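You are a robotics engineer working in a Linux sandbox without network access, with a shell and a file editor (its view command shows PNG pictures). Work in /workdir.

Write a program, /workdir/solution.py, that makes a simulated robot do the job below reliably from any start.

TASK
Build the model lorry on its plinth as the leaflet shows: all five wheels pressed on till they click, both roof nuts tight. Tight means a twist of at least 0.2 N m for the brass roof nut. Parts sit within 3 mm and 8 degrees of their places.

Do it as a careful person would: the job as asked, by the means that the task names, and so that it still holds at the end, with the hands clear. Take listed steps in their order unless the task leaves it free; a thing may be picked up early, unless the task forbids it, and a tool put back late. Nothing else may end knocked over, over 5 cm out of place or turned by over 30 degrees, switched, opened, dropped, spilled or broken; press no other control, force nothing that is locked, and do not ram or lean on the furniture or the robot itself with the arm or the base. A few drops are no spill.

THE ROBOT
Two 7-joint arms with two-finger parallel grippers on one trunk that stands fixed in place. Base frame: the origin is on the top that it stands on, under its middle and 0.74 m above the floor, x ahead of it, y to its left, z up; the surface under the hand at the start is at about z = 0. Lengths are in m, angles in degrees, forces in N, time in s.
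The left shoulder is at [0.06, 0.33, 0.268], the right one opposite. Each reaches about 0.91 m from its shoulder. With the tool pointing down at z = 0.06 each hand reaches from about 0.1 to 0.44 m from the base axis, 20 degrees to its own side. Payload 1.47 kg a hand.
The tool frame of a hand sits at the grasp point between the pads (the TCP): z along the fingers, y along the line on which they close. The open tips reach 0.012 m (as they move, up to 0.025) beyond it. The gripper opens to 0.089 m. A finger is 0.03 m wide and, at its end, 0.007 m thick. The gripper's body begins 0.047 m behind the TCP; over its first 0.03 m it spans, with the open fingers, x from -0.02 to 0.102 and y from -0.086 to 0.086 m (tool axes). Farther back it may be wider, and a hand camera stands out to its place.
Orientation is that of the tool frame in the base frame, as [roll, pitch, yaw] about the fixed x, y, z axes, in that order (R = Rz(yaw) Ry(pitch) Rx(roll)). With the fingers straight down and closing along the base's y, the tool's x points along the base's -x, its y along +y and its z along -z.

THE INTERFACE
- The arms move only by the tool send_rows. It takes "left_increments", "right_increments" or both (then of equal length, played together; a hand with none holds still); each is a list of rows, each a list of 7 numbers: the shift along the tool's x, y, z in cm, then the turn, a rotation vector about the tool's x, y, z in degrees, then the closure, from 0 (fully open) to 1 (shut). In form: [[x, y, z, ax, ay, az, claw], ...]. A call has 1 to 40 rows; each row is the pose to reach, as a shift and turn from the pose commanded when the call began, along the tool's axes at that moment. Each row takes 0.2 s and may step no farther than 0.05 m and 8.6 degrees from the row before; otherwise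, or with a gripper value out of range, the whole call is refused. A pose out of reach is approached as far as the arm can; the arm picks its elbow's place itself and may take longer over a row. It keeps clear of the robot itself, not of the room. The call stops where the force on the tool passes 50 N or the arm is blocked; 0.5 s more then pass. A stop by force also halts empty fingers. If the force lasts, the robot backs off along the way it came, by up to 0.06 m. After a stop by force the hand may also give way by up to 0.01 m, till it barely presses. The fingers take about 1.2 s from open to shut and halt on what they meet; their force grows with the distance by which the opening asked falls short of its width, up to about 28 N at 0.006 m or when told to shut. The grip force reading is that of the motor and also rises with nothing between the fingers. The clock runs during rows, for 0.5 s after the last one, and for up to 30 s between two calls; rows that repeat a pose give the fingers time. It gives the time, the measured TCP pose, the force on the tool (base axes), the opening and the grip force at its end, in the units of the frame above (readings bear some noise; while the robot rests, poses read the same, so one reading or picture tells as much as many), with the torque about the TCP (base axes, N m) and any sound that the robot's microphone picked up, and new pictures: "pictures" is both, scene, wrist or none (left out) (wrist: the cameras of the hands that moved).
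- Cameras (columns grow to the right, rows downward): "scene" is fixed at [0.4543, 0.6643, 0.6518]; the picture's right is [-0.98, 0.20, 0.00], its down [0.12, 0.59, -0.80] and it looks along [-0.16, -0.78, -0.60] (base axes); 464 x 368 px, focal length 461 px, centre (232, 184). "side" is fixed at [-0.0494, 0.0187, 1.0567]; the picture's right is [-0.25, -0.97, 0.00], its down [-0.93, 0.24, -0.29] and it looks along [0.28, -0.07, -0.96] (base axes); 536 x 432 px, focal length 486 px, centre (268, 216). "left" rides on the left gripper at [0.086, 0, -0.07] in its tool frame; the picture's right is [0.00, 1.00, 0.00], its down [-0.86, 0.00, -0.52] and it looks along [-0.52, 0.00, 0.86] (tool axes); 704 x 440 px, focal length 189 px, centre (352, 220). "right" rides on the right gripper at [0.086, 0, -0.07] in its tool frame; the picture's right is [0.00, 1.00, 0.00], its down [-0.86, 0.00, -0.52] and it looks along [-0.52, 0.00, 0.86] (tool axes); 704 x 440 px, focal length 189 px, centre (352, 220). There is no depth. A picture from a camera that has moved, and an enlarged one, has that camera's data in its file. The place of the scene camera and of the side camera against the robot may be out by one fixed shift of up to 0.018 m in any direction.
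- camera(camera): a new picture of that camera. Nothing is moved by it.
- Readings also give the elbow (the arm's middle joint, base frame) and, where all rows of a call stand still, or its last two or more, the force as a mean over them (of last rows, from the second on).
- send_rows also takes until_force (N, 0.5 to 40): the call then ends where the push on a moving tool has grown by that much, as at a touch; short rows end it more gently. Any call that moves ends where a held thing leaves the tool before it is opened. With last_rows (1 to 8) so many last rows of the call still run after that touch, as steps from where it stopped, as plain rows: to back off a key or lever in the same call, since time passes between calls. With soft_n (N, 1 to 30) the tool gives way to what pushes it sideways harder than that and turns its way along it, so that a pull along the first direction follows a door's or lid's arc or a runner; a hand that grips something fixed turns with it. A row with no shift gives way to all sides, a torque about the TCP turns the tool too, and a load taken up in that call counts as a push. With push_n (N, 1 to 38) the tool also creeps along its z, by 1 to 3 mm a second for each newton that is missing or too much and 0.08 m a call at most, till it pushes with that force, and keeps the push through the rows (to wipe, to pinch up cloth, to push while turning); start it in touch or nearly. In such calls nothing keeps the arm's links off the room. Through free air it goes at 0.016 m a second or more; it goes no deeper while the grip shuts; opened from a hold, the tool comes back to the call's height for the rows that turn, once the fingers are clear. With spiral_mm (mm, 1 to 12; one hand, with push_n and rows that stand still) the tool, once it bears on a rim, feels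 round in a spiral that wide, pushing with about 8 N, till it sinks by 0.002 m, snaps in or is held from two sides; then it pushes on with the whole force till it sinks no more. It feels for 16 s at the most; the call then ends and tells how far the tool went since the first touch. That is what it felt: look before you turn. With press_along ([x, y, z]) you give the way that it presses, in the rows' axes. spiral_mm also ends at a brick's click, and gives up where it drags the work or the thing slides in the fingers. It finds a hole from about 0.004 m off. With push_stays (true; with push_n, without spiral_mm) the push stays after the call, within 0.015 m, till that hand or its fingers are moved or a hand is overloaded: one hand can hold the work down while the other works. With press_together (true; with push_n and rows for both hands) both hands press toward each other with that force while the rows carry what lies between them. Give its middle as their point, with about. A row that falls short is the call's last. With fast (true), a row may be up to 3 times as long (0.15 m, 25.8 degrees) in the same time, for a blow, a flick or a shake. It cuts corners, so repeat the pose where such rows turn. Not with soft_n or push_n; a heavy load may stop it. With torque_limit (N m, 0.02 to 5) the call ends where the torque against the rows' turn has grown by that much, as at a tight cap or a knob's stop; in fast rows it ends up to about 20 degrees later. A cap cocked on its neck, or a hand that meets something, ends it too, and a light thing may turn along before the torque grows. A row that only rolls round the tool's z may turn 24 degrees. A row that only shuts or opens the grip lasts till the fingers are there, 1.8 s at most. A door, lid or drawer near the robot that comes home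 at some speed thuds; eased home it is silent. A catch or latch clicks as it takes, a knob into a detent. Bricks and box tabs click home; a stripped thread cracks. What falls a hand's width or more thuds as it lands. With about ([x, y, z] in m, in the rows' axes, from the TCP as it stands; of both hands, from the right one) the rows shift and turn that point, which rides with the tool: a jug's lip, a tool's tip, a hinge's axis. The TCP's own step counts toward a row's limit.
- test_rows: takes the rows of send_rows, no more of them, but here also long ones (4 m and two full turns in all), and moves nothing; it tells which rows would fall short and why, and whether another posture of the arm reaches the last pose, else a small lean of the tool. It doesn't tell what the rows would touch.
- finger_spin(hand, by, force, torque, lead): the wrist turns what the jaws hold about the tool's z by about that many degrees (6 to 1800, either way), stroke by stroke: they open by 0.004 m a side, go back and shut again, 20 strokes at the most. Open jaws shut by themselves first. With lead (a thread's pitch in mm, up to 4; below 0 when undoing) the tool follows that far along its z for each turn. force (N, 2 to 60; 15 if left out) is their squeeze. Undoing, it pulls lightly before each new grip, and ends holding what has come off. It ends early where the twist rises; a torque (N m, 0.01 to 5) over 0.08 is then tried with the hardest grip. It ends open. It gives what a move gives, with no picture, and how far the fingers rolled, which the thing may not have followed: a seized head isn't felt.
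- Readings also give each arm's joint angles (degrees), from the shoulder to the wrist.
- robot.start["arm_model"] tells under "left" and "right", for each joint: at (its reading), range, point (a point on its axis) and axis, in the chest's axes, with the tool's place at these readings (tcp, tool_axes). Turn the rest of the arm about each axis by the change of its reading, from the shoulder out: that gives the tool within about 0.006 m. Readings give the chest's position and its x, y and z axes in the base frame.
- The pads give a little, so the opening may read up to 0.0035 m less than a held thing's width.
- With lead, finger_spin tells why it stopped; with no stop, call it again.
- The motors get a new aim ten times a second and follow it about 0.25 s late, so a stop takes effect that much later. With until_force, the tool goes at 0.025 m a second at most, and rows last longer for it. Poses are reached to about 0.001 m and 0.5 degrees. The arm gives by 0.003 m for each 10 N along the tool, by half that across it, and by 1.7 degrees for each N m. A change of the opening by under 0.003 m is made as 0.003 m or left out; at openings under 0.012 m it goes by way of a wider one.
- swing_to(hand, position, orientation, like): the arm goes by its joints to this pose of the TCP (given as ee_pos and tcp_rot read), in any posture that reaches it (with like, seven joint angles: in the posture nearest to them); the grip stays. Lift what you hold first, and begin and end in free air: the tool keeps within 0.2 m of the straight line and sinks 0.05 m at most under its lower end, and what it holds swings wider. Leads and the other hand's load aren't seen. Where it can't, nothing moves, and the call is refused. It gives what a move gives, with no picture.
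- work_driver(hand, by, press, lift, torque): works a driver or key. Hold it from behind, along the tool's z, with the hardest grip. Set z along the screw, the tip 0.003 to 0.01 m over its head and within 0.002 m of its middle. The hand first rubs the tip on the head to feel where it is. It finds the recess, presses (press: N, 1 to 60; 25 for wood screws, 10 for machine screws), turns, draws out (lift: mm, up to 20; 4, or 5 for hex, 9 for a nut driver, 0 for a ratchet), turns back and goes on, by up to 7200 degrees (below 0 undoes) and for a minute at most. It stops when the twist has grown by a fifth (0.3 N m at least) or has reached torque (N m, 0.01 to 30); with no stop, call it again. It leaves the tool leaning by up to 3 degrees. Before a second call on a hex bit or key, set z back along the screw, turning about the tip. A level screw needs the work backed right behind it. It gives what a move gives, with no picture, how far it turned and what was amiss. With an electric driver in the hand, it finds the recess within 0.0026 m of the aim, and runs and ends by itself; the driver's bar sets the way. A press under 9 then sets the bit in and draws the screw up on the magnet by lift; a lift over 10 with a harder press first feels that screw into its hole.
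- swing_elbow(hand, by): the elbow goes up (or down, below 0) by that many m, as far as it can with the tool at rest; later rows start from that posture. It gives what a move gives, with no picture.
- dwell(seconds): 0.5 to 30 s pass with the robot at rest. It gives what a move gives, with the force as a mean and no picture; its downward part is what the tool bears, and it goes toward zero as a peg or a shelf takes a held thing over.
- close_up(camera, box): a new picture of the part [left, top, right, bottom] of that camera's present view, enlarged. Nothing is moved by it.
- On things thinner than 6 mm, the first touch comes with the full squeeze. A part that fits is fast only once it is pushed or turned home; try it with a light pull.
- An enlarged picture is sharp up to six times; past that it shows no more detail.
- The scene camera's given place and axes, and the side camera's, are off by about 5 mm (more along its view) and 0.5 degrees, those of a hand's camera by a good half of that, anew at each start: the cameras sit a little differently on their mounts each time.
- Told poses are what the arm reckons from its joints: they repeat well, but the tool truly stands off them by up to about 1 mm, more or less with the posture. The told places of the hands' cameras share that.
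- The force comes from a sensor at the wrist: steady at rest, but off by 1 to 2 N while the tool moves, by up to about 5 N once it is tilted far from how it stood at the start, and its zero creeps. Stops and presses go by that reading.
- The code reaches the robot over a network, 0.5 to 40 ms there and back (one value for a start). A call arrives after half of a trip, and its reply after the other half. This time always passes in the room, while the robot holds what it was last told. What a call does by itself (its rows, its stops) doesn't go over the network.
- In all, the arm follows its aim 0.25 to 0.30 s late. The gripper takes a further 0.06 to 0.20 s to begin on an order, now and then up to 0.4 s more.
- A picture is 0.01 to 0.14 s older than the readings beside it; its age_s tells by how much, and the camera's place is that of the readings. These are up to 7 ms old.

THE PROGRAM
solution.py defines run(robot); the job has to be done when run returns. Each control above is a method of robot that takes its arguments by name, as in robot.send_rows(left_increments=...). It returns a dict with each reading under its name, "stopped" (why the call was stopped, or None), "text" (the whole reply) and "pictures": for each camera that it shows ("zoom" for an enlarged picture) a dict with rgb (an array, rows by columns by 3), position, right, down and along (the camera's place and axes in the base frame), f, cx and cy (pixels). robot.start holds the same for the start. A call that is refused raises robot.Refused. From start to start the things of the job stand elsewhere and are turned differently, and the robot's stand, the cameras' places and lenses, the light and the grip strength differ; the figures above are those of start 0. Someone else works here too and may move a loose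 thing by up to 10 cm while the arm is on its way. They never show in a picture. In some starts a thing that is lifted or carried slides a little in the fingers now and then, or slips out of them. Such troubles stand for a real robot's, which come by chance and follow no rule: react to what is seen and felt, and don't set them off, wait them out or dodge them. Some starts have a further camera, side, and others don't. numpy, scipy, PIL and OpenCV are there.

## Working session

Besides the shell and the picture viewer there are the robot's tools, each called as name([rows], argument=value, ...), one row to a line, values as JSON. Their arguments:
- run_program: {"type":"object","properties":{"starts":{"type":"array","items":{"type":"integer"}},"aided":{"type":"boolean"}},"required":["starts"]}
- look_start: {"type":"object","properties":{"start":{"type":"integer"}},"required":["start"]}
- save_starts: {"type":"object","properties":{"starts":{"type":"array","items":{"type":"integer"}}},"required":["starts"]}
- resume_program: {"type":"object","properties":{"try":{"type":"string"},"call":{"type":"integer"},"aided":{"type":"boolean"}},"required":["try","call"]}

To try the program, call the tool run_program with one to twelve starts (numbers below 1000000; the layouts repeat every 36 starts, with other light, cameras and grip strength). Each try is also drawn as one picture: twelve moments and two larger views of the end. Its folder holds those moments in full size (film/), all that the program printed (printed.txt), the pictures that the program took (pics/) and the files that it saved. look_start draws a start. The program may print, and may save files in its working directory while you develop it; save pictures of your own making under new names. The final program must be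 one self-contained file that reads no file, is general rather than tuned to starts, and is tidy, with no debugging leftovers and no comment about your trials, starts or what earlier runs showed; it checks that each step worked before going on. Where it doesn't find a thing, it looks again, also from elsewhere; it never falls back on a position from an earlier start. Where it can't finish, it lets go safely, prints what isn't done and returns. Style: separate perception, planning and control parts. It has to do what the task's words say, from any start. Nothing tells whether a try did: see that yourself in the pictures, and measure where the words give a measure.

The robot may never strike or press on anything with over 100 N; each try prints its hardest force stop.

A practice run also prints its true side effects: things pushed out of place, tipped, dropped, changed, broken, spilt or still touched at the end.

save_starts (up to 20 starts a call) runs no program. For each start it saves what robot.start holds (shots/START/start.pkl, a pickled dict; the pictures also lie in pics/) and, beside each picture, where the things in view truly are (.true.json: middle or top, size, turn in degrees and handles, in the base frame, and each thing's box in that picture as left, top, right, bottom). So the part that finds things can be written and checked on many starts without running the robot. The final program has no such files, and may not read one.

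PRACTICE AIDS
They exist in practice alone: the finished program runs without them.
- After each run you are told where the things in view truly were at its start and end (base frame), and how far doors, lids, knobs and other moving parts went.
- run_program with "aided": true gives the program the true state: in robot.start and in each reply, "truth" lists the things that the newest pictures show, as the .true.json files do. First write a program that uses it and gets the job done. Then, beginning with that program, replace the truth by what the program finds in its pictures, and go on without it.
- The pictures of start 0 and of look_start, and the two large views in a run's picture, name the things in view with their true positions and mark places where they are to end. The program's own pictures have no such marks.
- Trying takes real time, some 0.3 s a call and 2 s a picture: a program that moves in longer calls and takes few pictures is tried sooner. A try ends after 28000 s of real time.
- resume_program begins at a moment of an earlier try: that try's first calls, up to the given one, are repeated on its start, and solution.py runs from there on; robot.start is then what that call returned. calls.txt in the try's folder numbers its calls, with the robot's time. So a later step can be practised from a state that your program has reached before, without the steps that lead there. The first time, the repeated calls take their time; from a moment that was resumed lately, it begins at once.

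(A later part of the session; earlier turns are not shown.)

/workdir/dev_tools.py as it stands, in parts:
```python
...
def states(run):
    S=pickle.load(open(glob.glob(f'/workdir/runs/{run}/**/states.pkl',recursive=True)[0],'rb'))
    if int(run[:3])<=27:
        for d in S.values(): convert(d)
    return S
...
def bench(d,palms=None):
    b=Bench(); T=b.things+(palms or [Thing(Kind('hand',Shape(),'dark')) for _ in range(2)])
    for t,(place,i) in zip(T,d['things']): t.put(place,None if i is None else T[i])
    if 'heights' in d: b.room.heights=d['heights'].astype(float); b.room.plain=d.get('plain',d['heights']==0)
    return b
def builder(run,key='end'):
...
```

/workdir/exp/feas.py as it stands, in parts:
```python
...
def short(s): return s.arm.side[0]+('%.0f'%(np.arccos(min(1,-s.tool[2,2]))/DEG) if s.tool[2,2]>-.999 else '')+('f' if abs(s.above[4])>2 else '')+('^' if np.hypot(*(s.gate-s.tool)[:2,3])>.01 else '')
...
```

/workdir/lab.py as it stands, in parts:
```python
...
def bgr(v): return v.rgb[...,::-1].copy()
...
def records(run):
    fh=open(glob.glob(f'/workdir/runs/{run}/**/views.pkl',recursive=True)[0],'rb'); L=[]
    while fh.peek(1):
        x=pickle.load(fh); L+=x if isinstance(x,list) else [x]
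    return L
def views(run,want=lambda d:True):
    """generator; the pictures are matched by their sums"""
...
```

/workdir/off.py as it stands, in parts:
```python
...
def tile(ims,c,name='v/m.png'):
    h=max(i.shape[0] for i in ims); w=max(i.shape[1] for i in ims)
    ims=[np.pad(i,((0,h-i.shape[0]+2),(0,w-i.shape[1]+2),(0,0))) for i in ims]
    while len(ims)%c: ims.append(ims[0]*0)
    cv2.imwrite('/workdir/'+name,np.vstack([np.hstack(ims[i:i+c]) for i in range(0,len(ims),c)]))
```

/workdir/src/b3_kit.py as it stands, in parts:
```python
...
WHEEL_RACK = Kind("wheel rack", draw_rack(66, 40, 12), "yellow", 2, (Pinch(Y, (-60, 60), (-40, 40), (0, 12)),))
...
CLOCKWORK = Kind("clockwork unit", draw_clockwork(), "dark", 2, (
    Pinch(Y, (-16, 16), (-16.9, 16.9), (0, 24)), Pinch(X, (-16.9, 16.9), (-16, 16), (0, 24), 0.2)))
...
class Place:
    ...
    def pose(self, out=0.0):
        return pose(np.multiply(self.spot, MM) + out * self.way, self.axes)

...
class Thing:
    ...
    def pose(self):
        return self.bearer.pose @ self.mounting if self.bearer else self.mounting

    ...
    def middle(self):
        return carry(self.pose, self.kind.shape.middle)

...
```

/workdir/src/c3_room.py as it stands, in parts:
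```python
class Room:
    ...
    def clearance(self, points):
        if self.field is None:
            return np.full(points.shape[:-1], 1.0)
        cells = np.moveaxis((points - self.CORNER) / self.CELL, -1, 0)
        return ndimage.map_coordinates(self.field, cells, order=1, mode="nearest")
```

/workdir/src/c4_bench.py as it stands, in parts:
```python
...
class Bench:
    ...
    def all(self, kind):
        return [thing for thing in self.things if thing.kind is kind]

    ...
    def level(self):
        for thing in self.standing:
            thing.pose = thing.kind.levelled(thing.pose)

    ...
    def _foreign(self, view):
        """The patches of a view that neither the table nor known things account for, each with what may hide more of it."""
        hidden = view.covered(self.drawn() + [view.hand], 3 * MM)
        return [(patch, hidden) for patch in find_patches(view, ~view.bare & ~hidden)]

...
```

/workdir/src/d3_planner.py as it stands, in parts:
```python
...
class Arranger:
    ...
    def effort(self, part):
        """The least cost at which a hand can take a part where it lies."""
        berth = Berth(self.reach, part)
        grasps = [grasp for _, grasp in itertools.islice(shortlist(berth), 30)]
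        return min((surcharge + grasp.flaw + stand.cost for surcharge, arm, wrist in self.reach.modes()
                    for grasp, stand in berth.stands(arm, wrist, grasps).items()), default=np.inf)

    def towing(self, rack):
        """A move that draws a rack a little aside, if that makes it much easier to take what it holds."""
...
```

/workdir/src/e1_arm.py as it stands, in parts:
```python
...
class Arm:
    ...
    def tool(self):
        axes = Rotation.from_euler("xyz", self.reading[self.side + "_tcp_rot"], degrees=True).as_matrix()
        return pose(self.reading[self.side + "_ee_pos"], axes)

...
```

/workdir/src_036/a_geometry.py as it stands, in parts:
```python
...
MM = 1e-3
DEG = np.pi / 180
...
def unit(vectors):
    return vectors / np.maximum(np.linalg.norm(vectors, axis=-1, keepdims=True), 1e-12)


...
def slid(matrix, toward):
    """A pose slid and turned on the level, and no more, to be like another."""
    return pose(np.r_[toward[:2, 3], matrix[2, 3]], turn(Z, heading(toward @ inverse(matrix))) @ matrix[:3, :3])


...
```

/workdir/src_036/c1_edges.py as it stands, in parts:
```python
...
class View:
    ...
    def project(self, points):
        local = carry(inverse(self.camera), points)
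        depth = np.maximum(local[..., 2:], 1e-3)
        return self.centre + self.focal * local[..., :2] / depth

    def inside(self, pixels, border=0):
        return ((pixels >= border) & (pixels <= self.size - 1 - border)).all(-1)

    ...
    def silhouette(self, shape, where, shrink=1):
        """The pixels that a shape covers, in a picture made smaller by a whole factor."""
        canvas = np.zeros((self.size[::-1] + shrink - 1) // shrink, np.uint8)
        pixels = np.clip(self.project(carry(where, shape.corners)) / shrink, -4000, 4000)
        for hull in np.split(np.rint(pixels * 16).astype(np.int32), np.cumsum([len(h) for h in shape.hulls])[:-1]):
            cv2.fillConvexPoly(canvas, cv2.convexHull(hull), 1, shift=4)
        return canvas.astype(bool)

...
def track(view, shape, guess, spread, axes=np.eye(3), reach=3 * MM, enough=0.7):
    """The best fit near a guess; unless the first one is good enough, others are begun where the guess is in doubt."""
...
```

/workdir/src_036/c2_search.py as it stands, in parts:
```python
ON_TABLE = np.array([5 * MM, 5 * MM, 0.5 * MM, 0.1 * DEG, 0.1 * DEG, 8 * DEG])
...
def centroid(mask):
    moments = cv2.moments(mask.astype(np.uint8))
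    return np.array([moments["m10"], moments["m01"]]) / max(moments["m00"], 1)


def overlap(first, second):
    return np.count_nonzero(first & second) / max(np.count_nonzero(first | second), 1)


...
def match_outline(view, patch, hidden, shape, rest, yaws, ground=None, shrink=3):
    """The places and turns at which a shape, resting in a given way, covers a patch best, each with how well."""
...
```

```bash
cd /workdir && cat > exp/t.py <<'E'
from lab import *
import dev_tools as D
v=[v for v in views('037_start87',lambda d:d['call']==250)][0]
b=D.bench(v.d['state'])
v.blockers=[(*v.hand,-1.5*MM)]
print([r[2,:3].round(2) for r in CLOCKWORK.rests])
ims=[]
for patch,hidden in b._foreign(v):
    print(patch.sum(), centroid(patch))
    im=bgr(v); im[patch,2]=255; im[v.bare,0]=200; ims.append(im)
    for rest in CLOCKWORK.rests:
        for g in match_outline(v,patch,hidden,CLOCKWORK.shape,rest,27):
            f=track(v,CLOCKWORK.shape,g.pose,ON_TABLE,reach=4*MM,enough=0); f.pose=slid(g.pose,f.pose); d=v.silhouette(CLOCKWORK.shape,f.pose)
            print(rest[2,:3].round(1),f.pose[:3,2].round(2),'outline %.2f s %.2f iou %.2f'%(g.support,f.support,overlap(d&~hidden,patch)), 'iou2 %.2f'%overlap(d&~hidden,patch|d&~v.bare))
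tile(ims,1)
E
OMP_NUM_THREADS=1 timeout 200 python -m exp.t; sed -n 140,289p src/b3_kit.py
```

```text
[array([0., 0., 1.]), array([1., 0., 0.]), array([0., 1., 0.]), array([ 0.62,  0.  , -0.79]), array([ 0.  ,  0.62, -0.79])]
8662 [331.0347 249.855 ]
[0. 0. 1.] [0. 0. 1.] outline 0.67 s 0.24 iou 0.69 iou2 0.70
[0. 0. 1.] [0. 0. 1.] outline 0.67 s 0.22 iou 0.68 iou2 0.70
[0. 0. 1.] [0. 0. 1.] outline 0.67 s 0.24 iou 0.67 iou2 0.69
[0. 0. 1.] [0. 0. 1.] outline 0.66 s 0.26 iou 0.69 iou2 0.70
[1. 0. 0.] [0.48 0.88 0.  ] outline 0.74 s 0.29 iou 0.74 iou2 0.77
[1. 0. 0.] [0.87 0.49 0.  ] outline 0.73 s 0.29 iou 0.74 iou2 0.75
[1. 0. 0.] [-0.52 -0.85  0.  ] outline 0.73 s 0.33 iou 0.73 iou2 0.75
[1. 0. 0.] [-0.91 -0.41  0.  ] outline 0.73 s 0.33 iou 0.74 iou2 0.77
[0. 1. 0.] [0.92 0.39 0.  ] outline 0.74 s 0.33 iou 0.73 iou2 0.75
[0. 1. 0.] [0.49 0.87 0.  ] outline 0.73 s 0.28 iou 0.74 iou2 0.77
[0. 1. 0.] [-0.92 -0.39  0.  ] outline 0.73 s 0.32 iou 0.74 iou2 0.77
[0. 1. 0.] [-0.71  0.7   0.  ] outline 0.67 s 0.41 iou 0.68 iou2 0.73
[ 0.6  0.  -0.8] [-0.56 -0.25 -0.79] outline 0.66 s 0.25 iou 0.67 iou2 0.70
[ 0.6  0.  -0.8] [ 0.56  0.26 -0.79] outline 0.64 s 0.24 iou 0.65 iou2 0.68
[ 0.6  0.  -0.8] [-0.12  0.61 -0.79] outline 0.58 s 0.21 iou 0.60 iou2 0.64
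[ 0.   0.6 -0.8] [-0.52 -0.34 -0.79] outline 0.67 s 0.23 iou 0.68 iou2 0.70
[ 0.   0.6 -0.8] [ 0.45  0.42 -0.79] outline 0.64 s 0.27 iou 0.64 iou2 0.67
[ 0.   0.6 -0.8] [-0.19  0.59 -0.79] outline 0.58 s 0.22 iou 0.59 iou2 0.63
                    bearings.append(np.c_[down, axes])
                    found += pinch.grasps(down, axes, self.shape)
        return found


CHASSIS = Kind("chassis", draw_chassis(), "purple yellow", 1, (Pinch(Y, (-60, 60), (-31.75, 31.75), (-17, 0)),))
WHEEL_RACK = Kind("wheel rack", draw_rack(66, 40, 12), "yellow", 2, (Pinch(Y, (-60, 60), (-40, 40), (0, 12)),))
BOARD_RACK = Kind("board rack", draw_rack(46, 49.7, 16), "yellow")
WHEEL = Kind("wheel", draw_wheel(), "dark", 24, reversible=True, up=(0, 1, 0), pinches=(
    Pinch(X, (-21.65, 21.65), (0, 0), (-6, 6)), Pinch(Z, (-13, 13), (-13, 13), (-6.5, 6.5), 0.9)))
CLOCKWORK = Kind("clockwork unit", draw_clockwork(), "dark", 2, (
    Pinch(Y, (-16, 16), (-16.9, 16.9), (0, 24)), Pinch(X, (-16.9, 16.9), (-16, 16), (0, 24), 0.2)))
RADIATOR = Kind("radiator", draw_radiator(), "yellow pale", 2, (
    Pinch(Y, (-4.6, 4.6), (-22, 22), (0, 37)), Pinch(X, (-5.45, 5.45), (-21, 21), (0, 37), 0.2)))
BONNET = Kind("bonnet", draw_bonnet(), "teal", 2, (
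    Pinch(Y, (-19.5, 19.5), (-20, 20), (0, 31)), Pinch(X, (-19.5, 19.5), (-20, 20), (29.5, 31), 0.3)))
STEERING_WHEEL = Kind("steering wheel", draw_steering_wheel(), "dark", 24, reversible=True, pinches=(
    Pinch(X, (-13, 13), (0, 0), (-4.5, 4.5)), Pinch(Z, (-8, 8), (-8, 8), (-4.5, 4.5), 0.3)))
SEAT = Kind("seat", draw_seat(), "red", 1, (
    Pinch(Y, (-11, 11), (-19, 19), (0, 15)), Pinch(Y, (6, 11), (-19, 19), (0, 39)),
    Pinch(X, (5.1, 12), (-18, 18), (17, 39), 0.3), Pinch(X, (-12, 12), (-18, 18), (0, 15), 0.3),
    Pinch(Z, (-11, 3), (-18, 18), (0, 16), 0.3)))
BED = Kind("load bed", draw_bed(), "yellow teal", 1, (
    Pinch(Y, (-50, 50), (-28.45, 28.45), (0, 11.9)), Pinch(X, (-50.1, -48.5), (-25, 25), (13, 50), 0.5),
    Pinch(Z, (-44, 50), (-28, 28), (0, 11.9), 0.3)))
TAILBOARD = Kind("tailboard", draw_board(4), "pale yellow", 2, (
    Pinch(Y, (-12.7, 12.7), (-3.3, 3.3), (0, 23.6)), Pinch(X, (-25.4, 25.4), (-0.75, 0.75), (0, 25), 0.5)))
SIDEBOARD = Kind("sideboard", draw_board(6), "teal yellow", 2, (
    Pinch(Y, (-21, 21), (-0.75, 0.75), (0, 25)), Pinch(X, (-38.1, 38.1), (-0.75, 0.75), (0, 25), 0.5)))
ROOF = Kind("roof", draw_roof(), "pale yellow", 2, (
    Pinch(Y, (-38, 38), (-28, 28), (0, 10)), Pinch(X, (-38.1, 38.1), (-28, 28), (8.5, 10), 0.3)))
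NUT = Kind("nut", draw_nut(), "yellow pale", 24, (
    Pinch(X, (-12.1, 12.1), (0, 0), (3, 13)), Pinch(Z, (-4, 4), (-4, 4), (0, 13), 0.3)))
BASES = (CHASSIS, WHEEL_RACK, BOARD_RACK)
KIT = (*BASES, CLOCKWORK, RADIATOR, BONNET, STEERING_WHEEL, SEAT, BED, ROOF, NUT, NUT)


@dataclass(eq=False)
class Place:
    """Where a kind of part goes on the kind that bears it, or on the table.

    It goes in along a way; it meets its pins at entry, and is let go while still short of home (mm).
    """
    kind: Kind
    bearer: Kind | None
    spot: tuple
    entry: float = 10.0
    axes: np.ndarray = field(default_factory=lambda: np.eye(3))
    way: np.ndarray = field(default_factory=lambda: Z)
    short: float = 0.0

    def pose(self, out=0.0):
        return pose(np.multiply(self.spot, MM) + out * self.way, self.axes)

    @property
    def threaded(self):
        return self.kind is NUT and self.bearer is CHASSIS

    @property
    def rough(self):
        """Whether the part is left to find its own rest on the table."""
        return self.short and not self.bearer


ON_EDGE = turn(X, 90 * DEG)
CROSSWISE = turn(Z, 90 * DEG)
SLOTS = (
    *(Place(WHEEL, WHEEL_RACK, (x, y, 25.5), 9, ON_EDGE) for x in (-38, 38) for y in (-23, 23)),
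    *(Place(SIDEBOARD, BOARD_RACK, (0, y, 16)) for y in (-36, 0)),
    Place(TAILBOARD, BOARD_RACK, (0, 36, 16)),
)
LEAFLET = (
    *(Place(WHEEL, CHASSIS, (x, side * 41.4, AXLE_LEVEL), 14, ON_EDGE, side * Y, 5.5) for x in AXLES for side in (-1, 1)),
    Place(CLOCKWORK, CHASSIS, (-83, 0, 0)),
    Place(RADIATOR, CHASSIS, (-109.5, 0, 0)),
    Place(BONNET, CHASSIS, (-83, 0, 0), 40),
    Place(STEERING_WHEEL, CHASSIS, (-44, 0, 36.5), 9, short=1.5),
    Place(SEAT, CHASSIS, (-8.1, 0, 0)),
    Place(BED, CHASSIS, (63.5, 0, 0)),
    Place(TAILBOARD, BED, (44, 0, 11.9), axes=CROSSWISE),
    *(Place(SIDEBOARD, BED, (-6, side * 23, 11.9)) for side in (-1, 1)),
    Place(ROOF, CHASSIS, (-27, 0, 58), 11, CROSSWISE),
    *(Place(NUT, CHASSIS, (x, y, 68), 9, short=6) for x, y in PILLARS),
)


class Thing:
    """One thing of the kit.

    Its mounting is its pose on what bears it, or in the base frame; None while it is lost.
    Its anchor is the mounting that it was put in, before any picture had a say.
    Its haunts are mountings and bearers at which it is worth looking for it then.
    """

    def __init__(self, kind):
        self.kind = kind
        self.mounting = self.anchor = None
        self.bearer = None
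        self.load = []
        self.last_seen = None
        self.haunts = []
        self.searches = 0

    def put(self, mounting, bearer=None):
        if self.bearer:
            self.bearer.load.remove(self)
        if bearer:
            bearer.load.append(self)
        self.mounting, self.anchor, self.bearer = mounting, mounting, bearer

    def hand_to(self, bearer):
        """Let another thing, or the table, bear it where it is."""
        self.put(inverse(bearer.pose) @ self.pose if bearer else self.pose, bearer)

    def lose(self):
        self.last_seen, self.searches = self.pose, 0
        self.put(None)

    def mark(self):
        self.haunts = [(self.mounting, self.bearer)]

    @property
    def root(self):
        return self.bearer.root if self.bearer else self

    @property
    def family(self):
        return [self] + [member for thing in self.load for member in thing.family]

    @property
    def pose(self):
        return self.bearer.pose @ self.mounting if self.bearer else self.mounting

    @pose.setter
    def pose(self, where):
        self.mounting = inverse(self.bearer.pose) @ where if self.bearer else where

    @property
    def middle(self):
        return carry(self.pose, self.kind.shape.middle)

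    @property
    def corners(self):
        return carry(self.pose, self.whole.corners)

    @property
    def whole(self):
        """Its shape with all that it bears."""
        borne = [(thing.whole, thing.mounting) for thing in self.load]
        return Group([(self.kind.shape, np.eye(4)), *borne]) if borne else self.kind.shape
```

View /workdir/v/m.png

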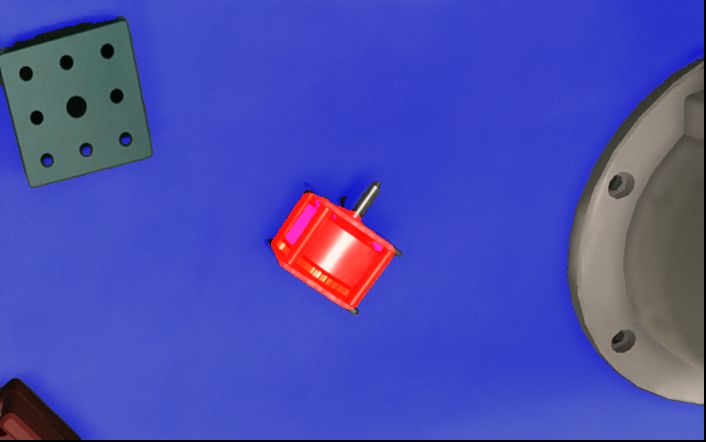

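```bash
cd /workdir && cat > exp/t.py <<'E'
from lab import *
import dev_tools as D
P=np.array([.64,.542,.006]); ims=[]
for v in views('037_start94',lambda d:d['call']>560 and d['f']<200):
    p=v.project(P)
    print(v.d['call'],v.d['side'],v.camera[:3,3].round(2),p.round(),v.inside(p), unit(P-v.camera[:3,3])[2].round(2))
    if v.inside(p) and unit(P-v.camera[:3,3])[2]<-.5:
        im=bgr(v); cv2.circle(im,tuple(p.astype(int)),18,(0,0,255),1); cv2.putText(im,str(v.d['call']),(3,14),0,.5,(0,255,255)); ims.append(im)
tile(ims[:4],2)
E
OMP_NUM_THREADS=1 timeout 200 python -m exp.t; sed -n 556,563p runs/037_start94/calls.txt | cut -c1-400; cat src/c3_room.py
```

```text
565 right [0.29 0.03 0.41] [  538. -4585.] False -0.55
572 left [0.31 0.14 0.41] [299. 286.] True -0.62
577 left [0.42 0.2  0.41] [99. 46.] True -0.7
585 left [0.37 0.3  0.41] [ 525. -283.] False -0.75
592 right [ 0.47 -0.07  0.41] [ 1179. -1135.] False -0.54
596 right [ 0.58 -0.12  0.41] [-233. -252.] False -0.52
602 right [ 0.53 -0.23  0.41] [245. 318.] True -0.46
610 left [ 0.26 -0.19  0.41] [-1274. -1479.] False -0.44
614 left [ 0.2  -0.29  0.41] [191. 327.] True -0.39
618 left [ 0.09 -0.23  0.41] [521. 324.] True -0.39
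622 left [ 0.24 -0.2   0.41] [477. 323.] True -0.43
627 left [ 0.36 -0.23  0.41] [168. 299.] True -0.44
631 left [ 0.39 -0.11  0.41] [ -882. -1534.] False -0.5
635 left [ 0.24 -0.03  0.41] [ -845. -1522.] False -0.5
640 left [ 0.18 -0.13  0.41] [164. 296.] True -0.44
556 781.7 s send_rows
557 783.6 s send_rows
558 783.6 s close_up
559 787.7 s send_rows
560 790.1 s swing_to
561 792.0 s swing_to
562 793.6 s swing_to
563 796.0 s swing_to


class Room:
    """What stands round the kit, as a map of heights that every glimpse of bare table cuts down.

    The plain cells are those that not even a thin lead crosses.
    """

    CELL = 0.0125
    CORNER = np.array([-0.45, -1.25, 0.0])
    CELLS = (120, 184, 72)
    TALLEST = 0.28

    def __init__(self):
        self.spots = self.CORNER + np.moveaxis(np.indices(self.CELLS[:2] + (1,)), 0, -1)[:, :, 0] * self.CELL
        self.heights = np.full(self.CELLS[:2], self.TALLEST)
        self.plain = np.zeros(self.CELLS[:2], bool)
        self.field = None

    def carve(self, view, free):
        """Lower the map under every ray that ends on one of the free pixels."""
        def ends_on(mask, level):
            points = self.spots + level * Z
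            seen = cv2.remap(mask.astype(np.uint8), view.project(points).astype(np.float32), None, cv2.INTER_NEAREST)
            return (seen > 0) & (unit(points - view.camera[:3, 3])[..., 2] < -0.4)

        self.plain |= ends_on(ndimage.binary_erosion(free, iterations=4), 0)
        for level in np.arange(0, self.TALLEST, self.CELL):
            self.heights[ends_on(free, level) & (self.heights > level)] = level

    def clear(self, points, margin):
        """Take off the map a thing that is known better, given points all over it."""
        outline = cv2.convexHull(np.rint((points - self.CORNER)[:, 1::-1] / self.CELL).astype(np.int32))
        footprint = cv2.fillConvexPoly(np.zeros(self.CELLS[:2], np.uint8), outline, 1)
        near = ndimage.distance_transform_edt(footprint == 0) * self.CELL <= margin
        self.heights[near], self.plain[near] = 0, True

    def was_bare(self, point):
        """Whether the table under a point has been seen with nothing on it but the kit."""
        cell = np.clip(np.rint((point - self.CORNER)[:2] / self.CELL), 0, np.subtract(self.CELLS[:2], 1))
        return self.heights[tuple(cell.astype(int))] == 0

    def top(self):
        """The table top's cells, and those behind it where the robot stands; beyond them are the walls."""
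        labels, _ = ndimage.label(ndimage.binary_opening(self.heights == 0, np.ones((3, 3))))
        sizes = np.bincount(labels.ravel())
        cells = np.argwhere((labels > 0) & (sizes[labels] > 60))
        cells = np.vstack([cells, cells * [0, 1]])[:, ::-1].astype(np.int32)
        return cv2.fillConvexPoly(np.zeros(self.CELLS[:2], np.uint8), cv2.convexHull(cells), 1) > 0

    def settle(self):
        """Work out how far each place is from the room.

        Where the robot stands there is nothing but the robot. Rays pass under the corners of things that lean back,
        so each thing is taken to keep its height out to its sides.
        """
        robot = np.linalg.norm(self.spots[:, :, None] - FEET, axis=-1).min(-1) < 0.1
        heights = np.minimum(self.heights, ndimage.grey_dilation(ndimage.grey_opening(self.heights, 2), 3))
        heights = np.where(robot | (self.spots[..., 0] < 0.03) | ~self.top(), 0, heights)
        for _ in range(9):
            heights = ndimage.grey_dilation(heights, (1, 3)) * (heights > 0)
        solid = np.arange(self.CELLS[2]) * self.CELL < np.where(self.top(), heights, np.inf)[..., None] - 1e-6
        self.field = (ndimage.distance_transform_edt(~solid) - 1) * self.CELL

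    def open_spots(self, radius):
        """Spots before the robot with the table top seen for so far round them, and room for a hand above."""
        inside = ndimage.distance_transform_edt(self.plain & self.top()) * self.CELL
        roomy = (inside > radius) & (self.clearance(self.spots + 0.1 * Z) > 0.11) & (self.spots[..., 0] > 0.1 + radius)
        return self.spots[roomy]

    def crest(self, point, within):
        """The nearest spot, if any is so near to a point, that is mapped as tall only because it was not seen."""
        spots = self.spots[(self.heights == self.TALLEST) & (self.clearance(self.spots + 0.1 * Z) < 0) & self.top()]
        distances = np.linalg.norm((spots - point)[:, :2], axis=1)
        return spots[distances.argmin()] if distances.min(initial=np.inf) < within else None

    def clearance(self, points):
        if self.field is None:
            return np.full(points.shape[:-1], 1.0)
        cells = np.moveaxis((points - self.CORNER) / self.CELL, -1, 0)
        return ndimage.map_coordinates(self.field, cells, order=1, mode="nearest")
```

View /workdir/v/m.png

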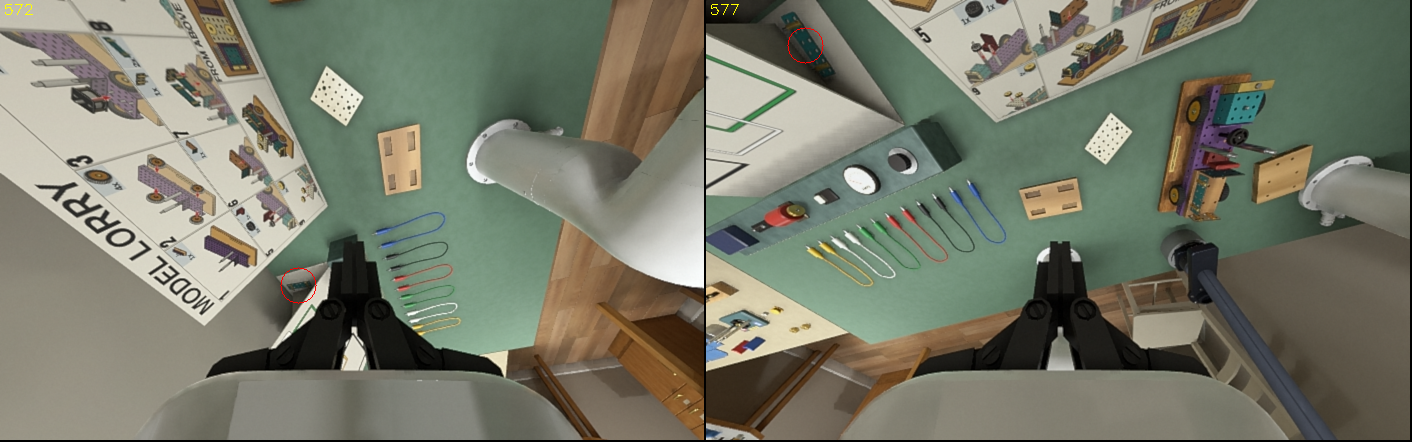

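```bash
cd /workdir && cat > exp/t.py <<'E'
from lab import *
# swings: duration against joint distance / tool distance, from consecutive views
import collections
rows=[]
for run in ('037_start82','037_start83','037_start77'):
    C={}
    for l in open(f'runs/{run}/calls.txt'):
        m=re.match(r'(\d+) ([\d.]+) s (\w+)',l)
        if m: C[int(m[1])]=(float(m[2]),m[3])
    R=records(run)
    for a,b in zip(R,R[1:]):
        if a['side']==b['side']:
            sw=[c for c in range(a['call']+1,b['call']) if C[c][1]=='swing_to']
            if len(sw)==1:
                c=sw[0]; rows.append((np.abs(a['posture']-b['posture']).max()/DEG, np.abs(a['posture']-b['posture'])[:6].max()/DEG, np.linalg.norm((a['tool']-b['tool'])[:2,3]), C[c][0]-C[c-1][0], C[c+1][0]-C[c][0]))
for r in sorted(rows): print(np.round(r,2))
E
OMP_NUM_THREADS=1 timeout 200 python -m exp.t | awk 'NR%2==0' | head -60; head -5 runs/037_start82/calls.txt
```

```text
[12.4  12.4   0.19  1.3   0.  ]
[26.   26.    0.14  2.5   0.  ]
[30.5 30.5  0.2  2.2  0. ]
[31.8  31.8   0.18  1.3   0.1 ]
[33.4  33.4   0.23  2.1   0.1 ]
[33.5  30.2   0.19  1.6   0.  ]
[34.6  17.9   0.18  1.6   0.  ]
[36.9  36.9   0.31  1.5   0.  ]
[38.   38.    0.29  1.6   0.  ]
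[40.8  40.8   0.24  2.3   0.  ]
[42.7  42.7   0.26  2.4   0.  ]
[44.2  44.2   0.36  2.2   0.  ]
[46.   46.    0.27  3.    0.  ]
[47.7  18.    0.14  1.7   0.  ]
[50.4  50.4   0.28  1.9   0.  ]
[50.7  50.7   0.29  1.7   0.  ]
[53.  49.9  0.3  1.8  0. ]
[53.2  53.2   0.41  1.7   0.  ]
[55.   55.    0.28  2.4   0.  ]
[56.4  15.8   0.18  1.9   0.1 ]
[56.6  53.7   0.38  2.7   0.  ]
[58.8  32.3   0.23  2.1   0.1 ]
[63.2  21.4   0.11  2.    0.  ]
[66.   66.    0.33  2.1   0.  ]
[73.2  73.2   0.29  2.2   0.  ]
[73.8  28.9   0.23  2.2   0.1 ]
[77.5  20.3   0.21  2.3   0.1 ]
[78.6  29.5   0.12  2.3   0.  ]
[79.7  37.1   0.02  2.3   0.  ]
[82.8 82.8  0.5  2.4  0. ]
[83.5  56.1   0.25  2.4   0.  ]
[85.4  53.    0.35  2.5   0.  ]
[88.8  2.   0.   2.6  0. ]
[89.2  1.   0.   3.   0. ]
[89.3  1.3  0.   2.7  0. ]
[89.5  0.8  0.   5.   0. ]
[89.6  0.8  0.   2.9  0. ]
[89.7  0.4  0.   3.9  0. ]
[89.7  1.1  0.   3.   0. ]
[90.   1.   0.   2.7  0. ]
[91.2  19.6   0.02  2.5   0.1 ]
[98.1  46.3   0.31  2.7   0.  ]
[102.3  102.3    0.01   2.4    0.  ]
[110.7  33.6   0.2   2.9   0. ]
[113.4   48.2    0.18   2.8    0.  ]
[120.6   47.1    0.21   2.9    0.1 ]
[129.5  35.1   0.2   3.3   0. ]
[154.1   56.7    0.22   3.9    0.  ]
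[163.4  70.3   0.4   3.9   0.1]
[180.4   67.6    0.37   4.2    0.  ]
[191.3   39.5    0.32   4.4    0.  ]
[199.2  48.7   0.4   4.7   0.1]
[209.9   36.6    0.22   4.9    0.  ]
[225.8   51.4    0.26   5.2    0.  ]
[251.6   41.2    0.14   5.6    0.  ]
[262.7  60.2   0.   10.4   0. ]
[281.1   76.4    0.36   6.3    0.  ]
[297.5  21.9   0.   10.1   0.1]
[300.3   1.5   0.   10.5   0. ]
1 2.4 s swing_to
2 4.2 s swing_to
3 5.7 s send_rows
4 5.7 s close_up
5 5.8 s camera
```

```bash
cd /workdir && cat > exp/t.py <<'E'
from lab import *
import dev_tools as D
from exp.feas import short
S=D.states('037_start96'); print(list(S))
for key in (89,187):
    b=D.builder('037_start96',key); b.bench.level(); rack=b.bench.all(WHEEL_RACK)[0]
    print(key,[ (w.middle.round(3),round(b.arranger.effort(w),2)) for w in rack.load])
    for k in range(4):
        t=time.time(); m=b.arranger.towing(rack)
        if not m: print('none'); break
        s=m.stand; print(short(s),(s.above/DEG).round(),s.tool[:3,3].round(3),round(m.cost,2),m.place.spot.round(),'clear',b.reach.clearance(s.arm,s.above[None]).round(3),'%.0fs'%(time.time()-t))
        b.reach.barred.append(s)
E
OMP_NUM_THREADS=1 timeout 500 python -m exp.t; grep -h REFUSED runs/03[4-7]_*/log.txt | cut -d' ' -f2- | sort | uniq -c | sort -rn | cut -c1-150 | head -40
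```

```text
[45, 89, 99, 142, 187, 'end']
89 [(array([0.075, 0.226, 0.026]), inf), (array([0.121, 0.224, 0.026]), np.float64(1.96)), (array([0.071, 0.15 , 0.026]), np.float64(1.65))]
l15f [ -10.  -36.  -49.  145.  163.  -73. -131.] [0.096 0.188 0.021] 2.49 [123. 160.   0.] clear [0.006] 33s
l15f^ [   5.  -27.  -67.  133.  163.  -72. -137.] [0.096 0.188 0.021] 3.06 [123. 160.   0.] clear [0.064] 34s
l15f^ [  28.  -24.  -92.  120.  163.  -73. -141.] [0.096 0.188 0.021] 3.78 [123. 160.   0.] clear [0.062] 35s
r45^ [ 97. -15.   0. 152.  80.  -7. -73.] [0.096 0.18  0.024] 2.82 [134. 187.   0.] clear [0.026] 43s
187 [(array([0.075, 0.227, 0.026]), inf)]
l15f [ -10.  -36.  -49.  145.  163.  -73. -131.] [0.097 0.188 0.021] 2.67 [123. 161.   0.] clear [0.005] 9s
l15f^ [   5.  -27.  -67.  133.  163.  -72. -137.] [0.097 0.188 0.021] 3.77 [123. 161.   0.] clear [0.064] 9s
l15f^ [  28.  -24.  -91.  121.  163.  -73. -141.] [0.097 0.188 0.021] 4.5 [123. 161.   0.] clear [0.063] 8s
r45^ [ 96. -13.   0. 149.  83.  -6. -76.] [0.096 0.188 0.024] 3.13 [135. 188.   0.] clear [0.021] 17s
     24    REFUSED swing_to [137. -26. -66. 140. 163.   5. 169.] it found no way there; nothing moved
     24    REFUSED swing_to [136. -24. -44. 122. 163. -77. 169.] it found no way there; nothing moved
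     24    REFUSED swing_to [136. -24. -44. 122. 163. -77.   0.] it found no way there; nothing moved
     24    REFUSED swing_to [126. -29. -47. 126. 163. -16. 175.] it found no way there; nothing moved
     24    REFUSED swing_to [ 136.  -24.  -44.  122.  163.  -77. -125.] it found no way there; nothing moved
     12    REFUSED swing_to [ 93.   6.   0. 113.   0.  61. 153.] it found no way there; nothing moved
     12    REFUSED swing_to [ 64. -13.   0. 112.   0.  81. -90.] it found no way there; nothing moved
     12    REFUSED swing_to [ 64. -13.   0. 112.   0.  81.  90.] it found no way there; nothing moved
     12    REFUSED swing_to [ 64. -13.   0. 112.   0.  81.   0.] it found no way there; nothing moved
     11    REFUSED swing_to [  10.  -36.   49.  145. -163.  -73.  131.] it found no way there; nothing moved
      6    REFUSED swing_to [ 93.   5.   0. 114.   0.  61. 153.] it found no way there; nothing moved
      6    REFUSED swing_to [  75.    7.    0.  114.   31.   69. -117.] it found no way there; nothing moved
      6    REFUSED swing_to [  58.    2.   40.  122.  -17.   49. -117.] it found no way there; nothing moved
      5    REFUSED swing_to [ 93.   5.   0. 113.   0.  61. 153.] it found no way there; nothing moved
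      2    REFUSED swing_to [  37.  -15.   -0.  140.   15.  100. -142.] it found no way there; nothing moved
      1    REFUSED swing_to [ 91.  -7.   0. 122. -62.  79. 113.] it found no way there; nothing moved
      1    REFUSED swing_to [ 77.   5.   0. 116. -26.  78. -48.] it found no way there; nothing moved
      1    REFUSED swing_to [ 75.  50.  -0.  51. -23. 119. 148.] it found no way there; nothing moved
      1    REFUSED swing_to [ 72.  34.  -0.  72. -15.  99. 150.] it found no way there; nothing moved
      1    REFUSED swing_to [ 63.   1.   2. 113.  -4.  88.  -4.] it found no way there; nothing moved
      1    REFUSED swing_to [ 62.   1.   2. 113.  -4.  88.  -4.] it found no way there; nothing moved
      1    REFUSED swing_to [ 55.  17.   1.  96.  -4. 109.   2.] it found no way there; nothing moved
      1    REFUSED swing_to [ 22. -31. -15. 145.  83.  15. -23.] it found no way there; nothing moved
      1    REFUSED swing_to [  70.    6.   -0.  127. -115.   24.  130.] it found no way there; nothing moved
      1    REFUSED swing_to [  0. -30.   0.  80.   0.  60. -75.] it found no way there; nothing moved
```

```bash
cd /workdir && sed -n 95,300p src/a_geometry.py; cat ed.py
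```

```text
def slid(matrix, toward):
    """A pose slid and turned on the level, and no more, to be like another."""
    return pose(np.r_[toward[:2, 3], matrix[2, 3]], turn(Z, heading(toward @ inverse(matrix))) @ matrix[:3, :3])


def wrap(angle):
    return (angle + np.pi) % (2 * np.pi) - np.pi


def hand_down(yaw, lean=0.0):
    """Tool axes with the fingers down and the camera toward yaw; lean swings the fingers away from it."""
    return turn(Z, yaw) @ np.diag([1.0, -1.0, -1.0]) @ turn(Y, -lean)


def _box_distance(excess):
    return (np.linalg.norm(np.maximum(excess, 0), axis=1) + np.minimum(excess.max(1), 0)).min(initial=np.inf)


class Shape:
    """A rigid thing as the edges that a camera sees on it and the solids that hide them.

    It is drawn in millimetres from boxes and rods along the axes of its own frame.
    """

    def __init__(self, spacing=1.5):
        self.spacing = spacing * MM
        self.points = np.zeros((0, 3))
        self.tangents = np.zeros((0, 3))
        self.boxes = []
        self.rods = []

    def _edge(self, points, tangents):
        self.points = np.vstack([self.points, points])
        self.tangents = np.vstack([self.tangents, np.broadcast_to(tangents, points.shape)])

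    def _fractions(self, length):
        count = max(2, int(length / self.spacing))
        return (np.arange(count)[:, None] + 0.5) / count

    def line(self, start, end, trim=0.0):
        start, end = np.multiply(start, MM), np.multiply(end, MM)
        along = unit(end - start)
        start, end = start + trim * MM * along, end - trim * MM * along
        self._edge(start + self._fractions(np.linalg.norm(end - start)) * (end - start), along)

    def ring(self, centre, radius, axis=2):
        count = max(10, int(2 * np.pi * radius * MM / self.spacing))
        angle = (np.arange(count)[:, None] + 0.5) * 2 * np.pi / count
        u, v = np.eye(3)[(axis + 1) % 3], np.eye(3)[(axis + 2) % 3]
        self._edge((centre + radius * (np.cos(angle) * u + np.sin(angle) * v)) * MM,
                   np.cos(angle) * v - np.sin(angle) * u)

    def solid(self, xs, ys, zs):
        self.boxes.append(np.sort([xs, ys, zs]).T * MM)

    def box(self, xs, ys, zs, bevel=0.0, trim=1.0):
        self.solid(xs, ys, zs)
        spans = np.sort([xs, ys, zs]).astype(float)
        for axis, i, j in itertools.product(range(3), (0, 1), (0, 1)):
            u, v = (axis + 1) % 3, (axis + 2) % 3
            if np.ptp(spans[axis]) < 2 * trim + 1:
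                continue
            for cut_u, cut_v in {(bevel, 0.0), (0.0, bevel)}:
                ends = np.zeros((2, 3))
                ends[:, axis] = spans[axis]
                ends[:, u] = spans[u, i] + cut_u * (1 - 2 * i)
                ends[:, v] = spans[v, j] + cut_v * (1 - 2 * j)
                self.line(*ends, trim)

    def rod(self, centre, radius, span, axis=2, rims=(True, True)):
        """A cylinder about the line through centre along an axis, between two coordinates on it."""
        self.rods.append((np.multiply(centre, MM), radius * MM, np.sort(span) * MM, axis))
        for level, drawn in zip(span, rims):
            if drawn:
                self.ring(np.where(np.arange(3) == axis, level, centre), radius, axis)

    @cached_property
    def hulls(self):
        """The corners of each solid, a rod taken as a prism."""
        hulls = [np.array(list(itertools.product(*box.T))) for box in self.boxes]
        angle = (np.arange(16)[:, None] + 0.5) * np.pi / 8
        for centre, radius, span, axis in self.rods:
            u, v, along = np.roll(np.eye(3), -axis - 1, 0)
            rim = centre * (1 - along) + radius * (np.cos(angle) * u + np.sin(angle) * v) / np.cos(np.pi / 16)
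            hulls.append(np.vstack([rim + level * along for level in span]))
        return hulls

    @cached_property
    def corners(self):
        return np.vstack(self.hulls or [self.points])

    @cached_property
    def middle(self):
        return (self.corners.min(0) + self.corners.max(0)) / 2

    @cached_property
    def radius(self):
        return np.linalg.norm(self.corners - self.middle, axis=1).max()

    @cached_property
    def balance(self):
        """About where its weight bears."""
        volumes = [ConvexHull(hull).volume for hull in self.hulls]
        return np.average([hull.mean(0) for hull in self.hulls], 0, volumes)

    @cached_property
    def footings(self):
        """The directions, in its own frame, that point down while it lies steady on a table."""
        found = []
        normals = np.unique(ConvexHull(self.corners).equations[:, :3].round(6), axis=0)
        for down in sorted(normals, key=lambda normal: (normal[2] > -0.999, -np.abs(normal).max())):
            flat = (self.corners - self.balance) @ upending(down).T
            sole = flat[flat[:, 2] < flat[:, 2].min() + 0.01 * MM, :2]
            if ConvexHull(sole, qhull_options="QJ").equations[:, 2].max() < 0.15 * flat[:, 2].min():
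                found.append(down)
        return found

    @cached_property
    def surface(self):
        """Points spread over the solids' surfaces."""
        def steps(low, high):
            return np.linspace(low, high, int((high - low) / (3.5 * MM)) + 2)

        points = []
        for low, high in self.boxes:
            lattice = np.array(list(itertools.product(*map(steps, low, high))))
            points.append(lattice[((lattice == low) | (lattice == high)).any(1)])
        for centre, radius, span, axis in self.rods:
            u, v, along = np.roll(np.eye(3), -axis - 1, 0)
            angle = np.linspace(0, 2 * np.pi, 8 + int(radius / (0.7 * MM)), endpoint=False)[:, None]
            rim = np.cos(angle) * u + np.sin(angle) * v
            rings = [(radius, level) for level in steps(*span)] + list(itertools.product(steps(0, radius)[:-1], span))
            points += [centre * (1 - along) + size * rim + level * along for size, level in rings]
        return np.vstack(points)

    def distance(self, points):
        """How near the points come to the solids; below zero, how deep they go in."""
        nearest = np.inf
        for low, high in self.boxes:
            nearest = min(nearest, _box_distance(np.maximum(low - points, points - high)))
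        for centre, radius, span, axis in self.rods:
            radial = np.linalg.norm(np.delete(points - centre, axis, 1), axis=1) - radius
            axial = np.maximum(span[0] - points[:, axis], points[:, axis] - span[1])
            nearest = min(nearest, _box_distance(np.c_[radial, axial]))
        return nearest

    def outline(self, eye):
        """All edge points and their tangents for an eye, the rods' flanks included."""
        points, tangents = [self.points], [self.tangents]
        for centre, radius, span, axis in self.rods:
            along = np.eye(3)[axis]
            toward = (eye - centre) * (1 - along)
            distance = np.linalg.norm(toward)
            if distance < 1.5 * radius:
                continue
            toward, cos = toward / distance, radius / distance
            spine = centre * (1 - along) + (span[0] + self._fractions(np.ptp(span)) * np.ptp(span)) * along
            for side in (-1, 1):
                points.append(spine + radius * (cos * toward + side * np.sqrt(1 - cos**2) * np.cross(along, toward)))
                tangents.append(np.broadcast_to(along, spine.shape))
        return np.vstack(points), np.vstack(tangents)

    def hides(self, points, eye, skin=0.15 * MM):
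        """Which points the solids, pared by a skin, hide from the eye."""
        rays = eye - points
        rays = np.where(np.abs(rays) < 1e-9, 1e-9, rays)
        hidden = np.zeros(len(points), bool)
        if self.boxes:
            low, high = np.transpose(self.boxes, (1, 2, 0))[..., None] - points.T[:, None]
            a, b = (low + skin) / rays.T[:, None], (high - skin) / rays.T[:, None]
            enter, leave = np.minimum(a, b).max(0), np.maximum(a, b).min(0)
            hidden = ((leave > np.maximum(enter, 0)) & (enter < 1)).any(0)
        for centre, radius, span, axis in self.rods:
            across = [(axis + 1) % 3, (axis + 2) % 3]
            start, ray = (points - centre)[:, across], rays[:, across]
            square = (ray**2).sum(1)
            middle = -(start * ray).sum(1) / square
            spread = middle**2 - ((start**2).sum(1) - (radius - skin) ** 2) / square
            half = np.sqrt(np.maximum(spread, 0))
            a = (span[0] + skin - points[:, axis]) / rays[:, axis]
            b = (span[1] - skin - points[:, axis]) / rays[:, axis]
            enter = np.maximum(middle - half, np.minimum(a, b))
            leave = np.minimum(middle + half, np.maximum(a, b))
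            hidden |= (leave > np.maximum(enter, 0)) & (enter < 1)
        return hidden


class Group(Shape):
    """Several shapes that stand at given poses, taken as one."""

    def __init__(self, members):
        super().__init__()
        self.members = members

    @cached_property
    def hulls(self):
        return [carry(where, hull) for shape, where in self.members for hull in shape.hulls]

    def outline(self, eye):
        drawn = [(shape.outline(carry(inverse(where), eye)), where) for shape, where in self.members]
        return (np.vstack([carry(where, points) for (points, _), where in drawn]),
                np.vstack([tangents @ where[:3, :3].T for (_, tangents), where in drawn]))

    def hides(self, points, eye, skin=0.15 * MM):
        return np.any([shape.hides(carry(inverse(where), points), carry(inverse(where), eye), skin)
                       for shape, where in self.members], 0)
def sub(f,a,b,n=1):
    f='/workdir/src/'+f if not f.startswith('/') else f
    s=open(f).read(); assert a in s,(f,a); open(f,'w').write(s.replace(a,b) if n==0 else s.replace(a,b,n))
def between(f,a,b,new):
    f='/workdir/src/'+f if not f.startswith('/') else f
    s=open(f).read(); i=s.index(a); j=s.index(b,i) if b else len(s); open(f,'w').write(s[:i]+new+s[j:])
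```

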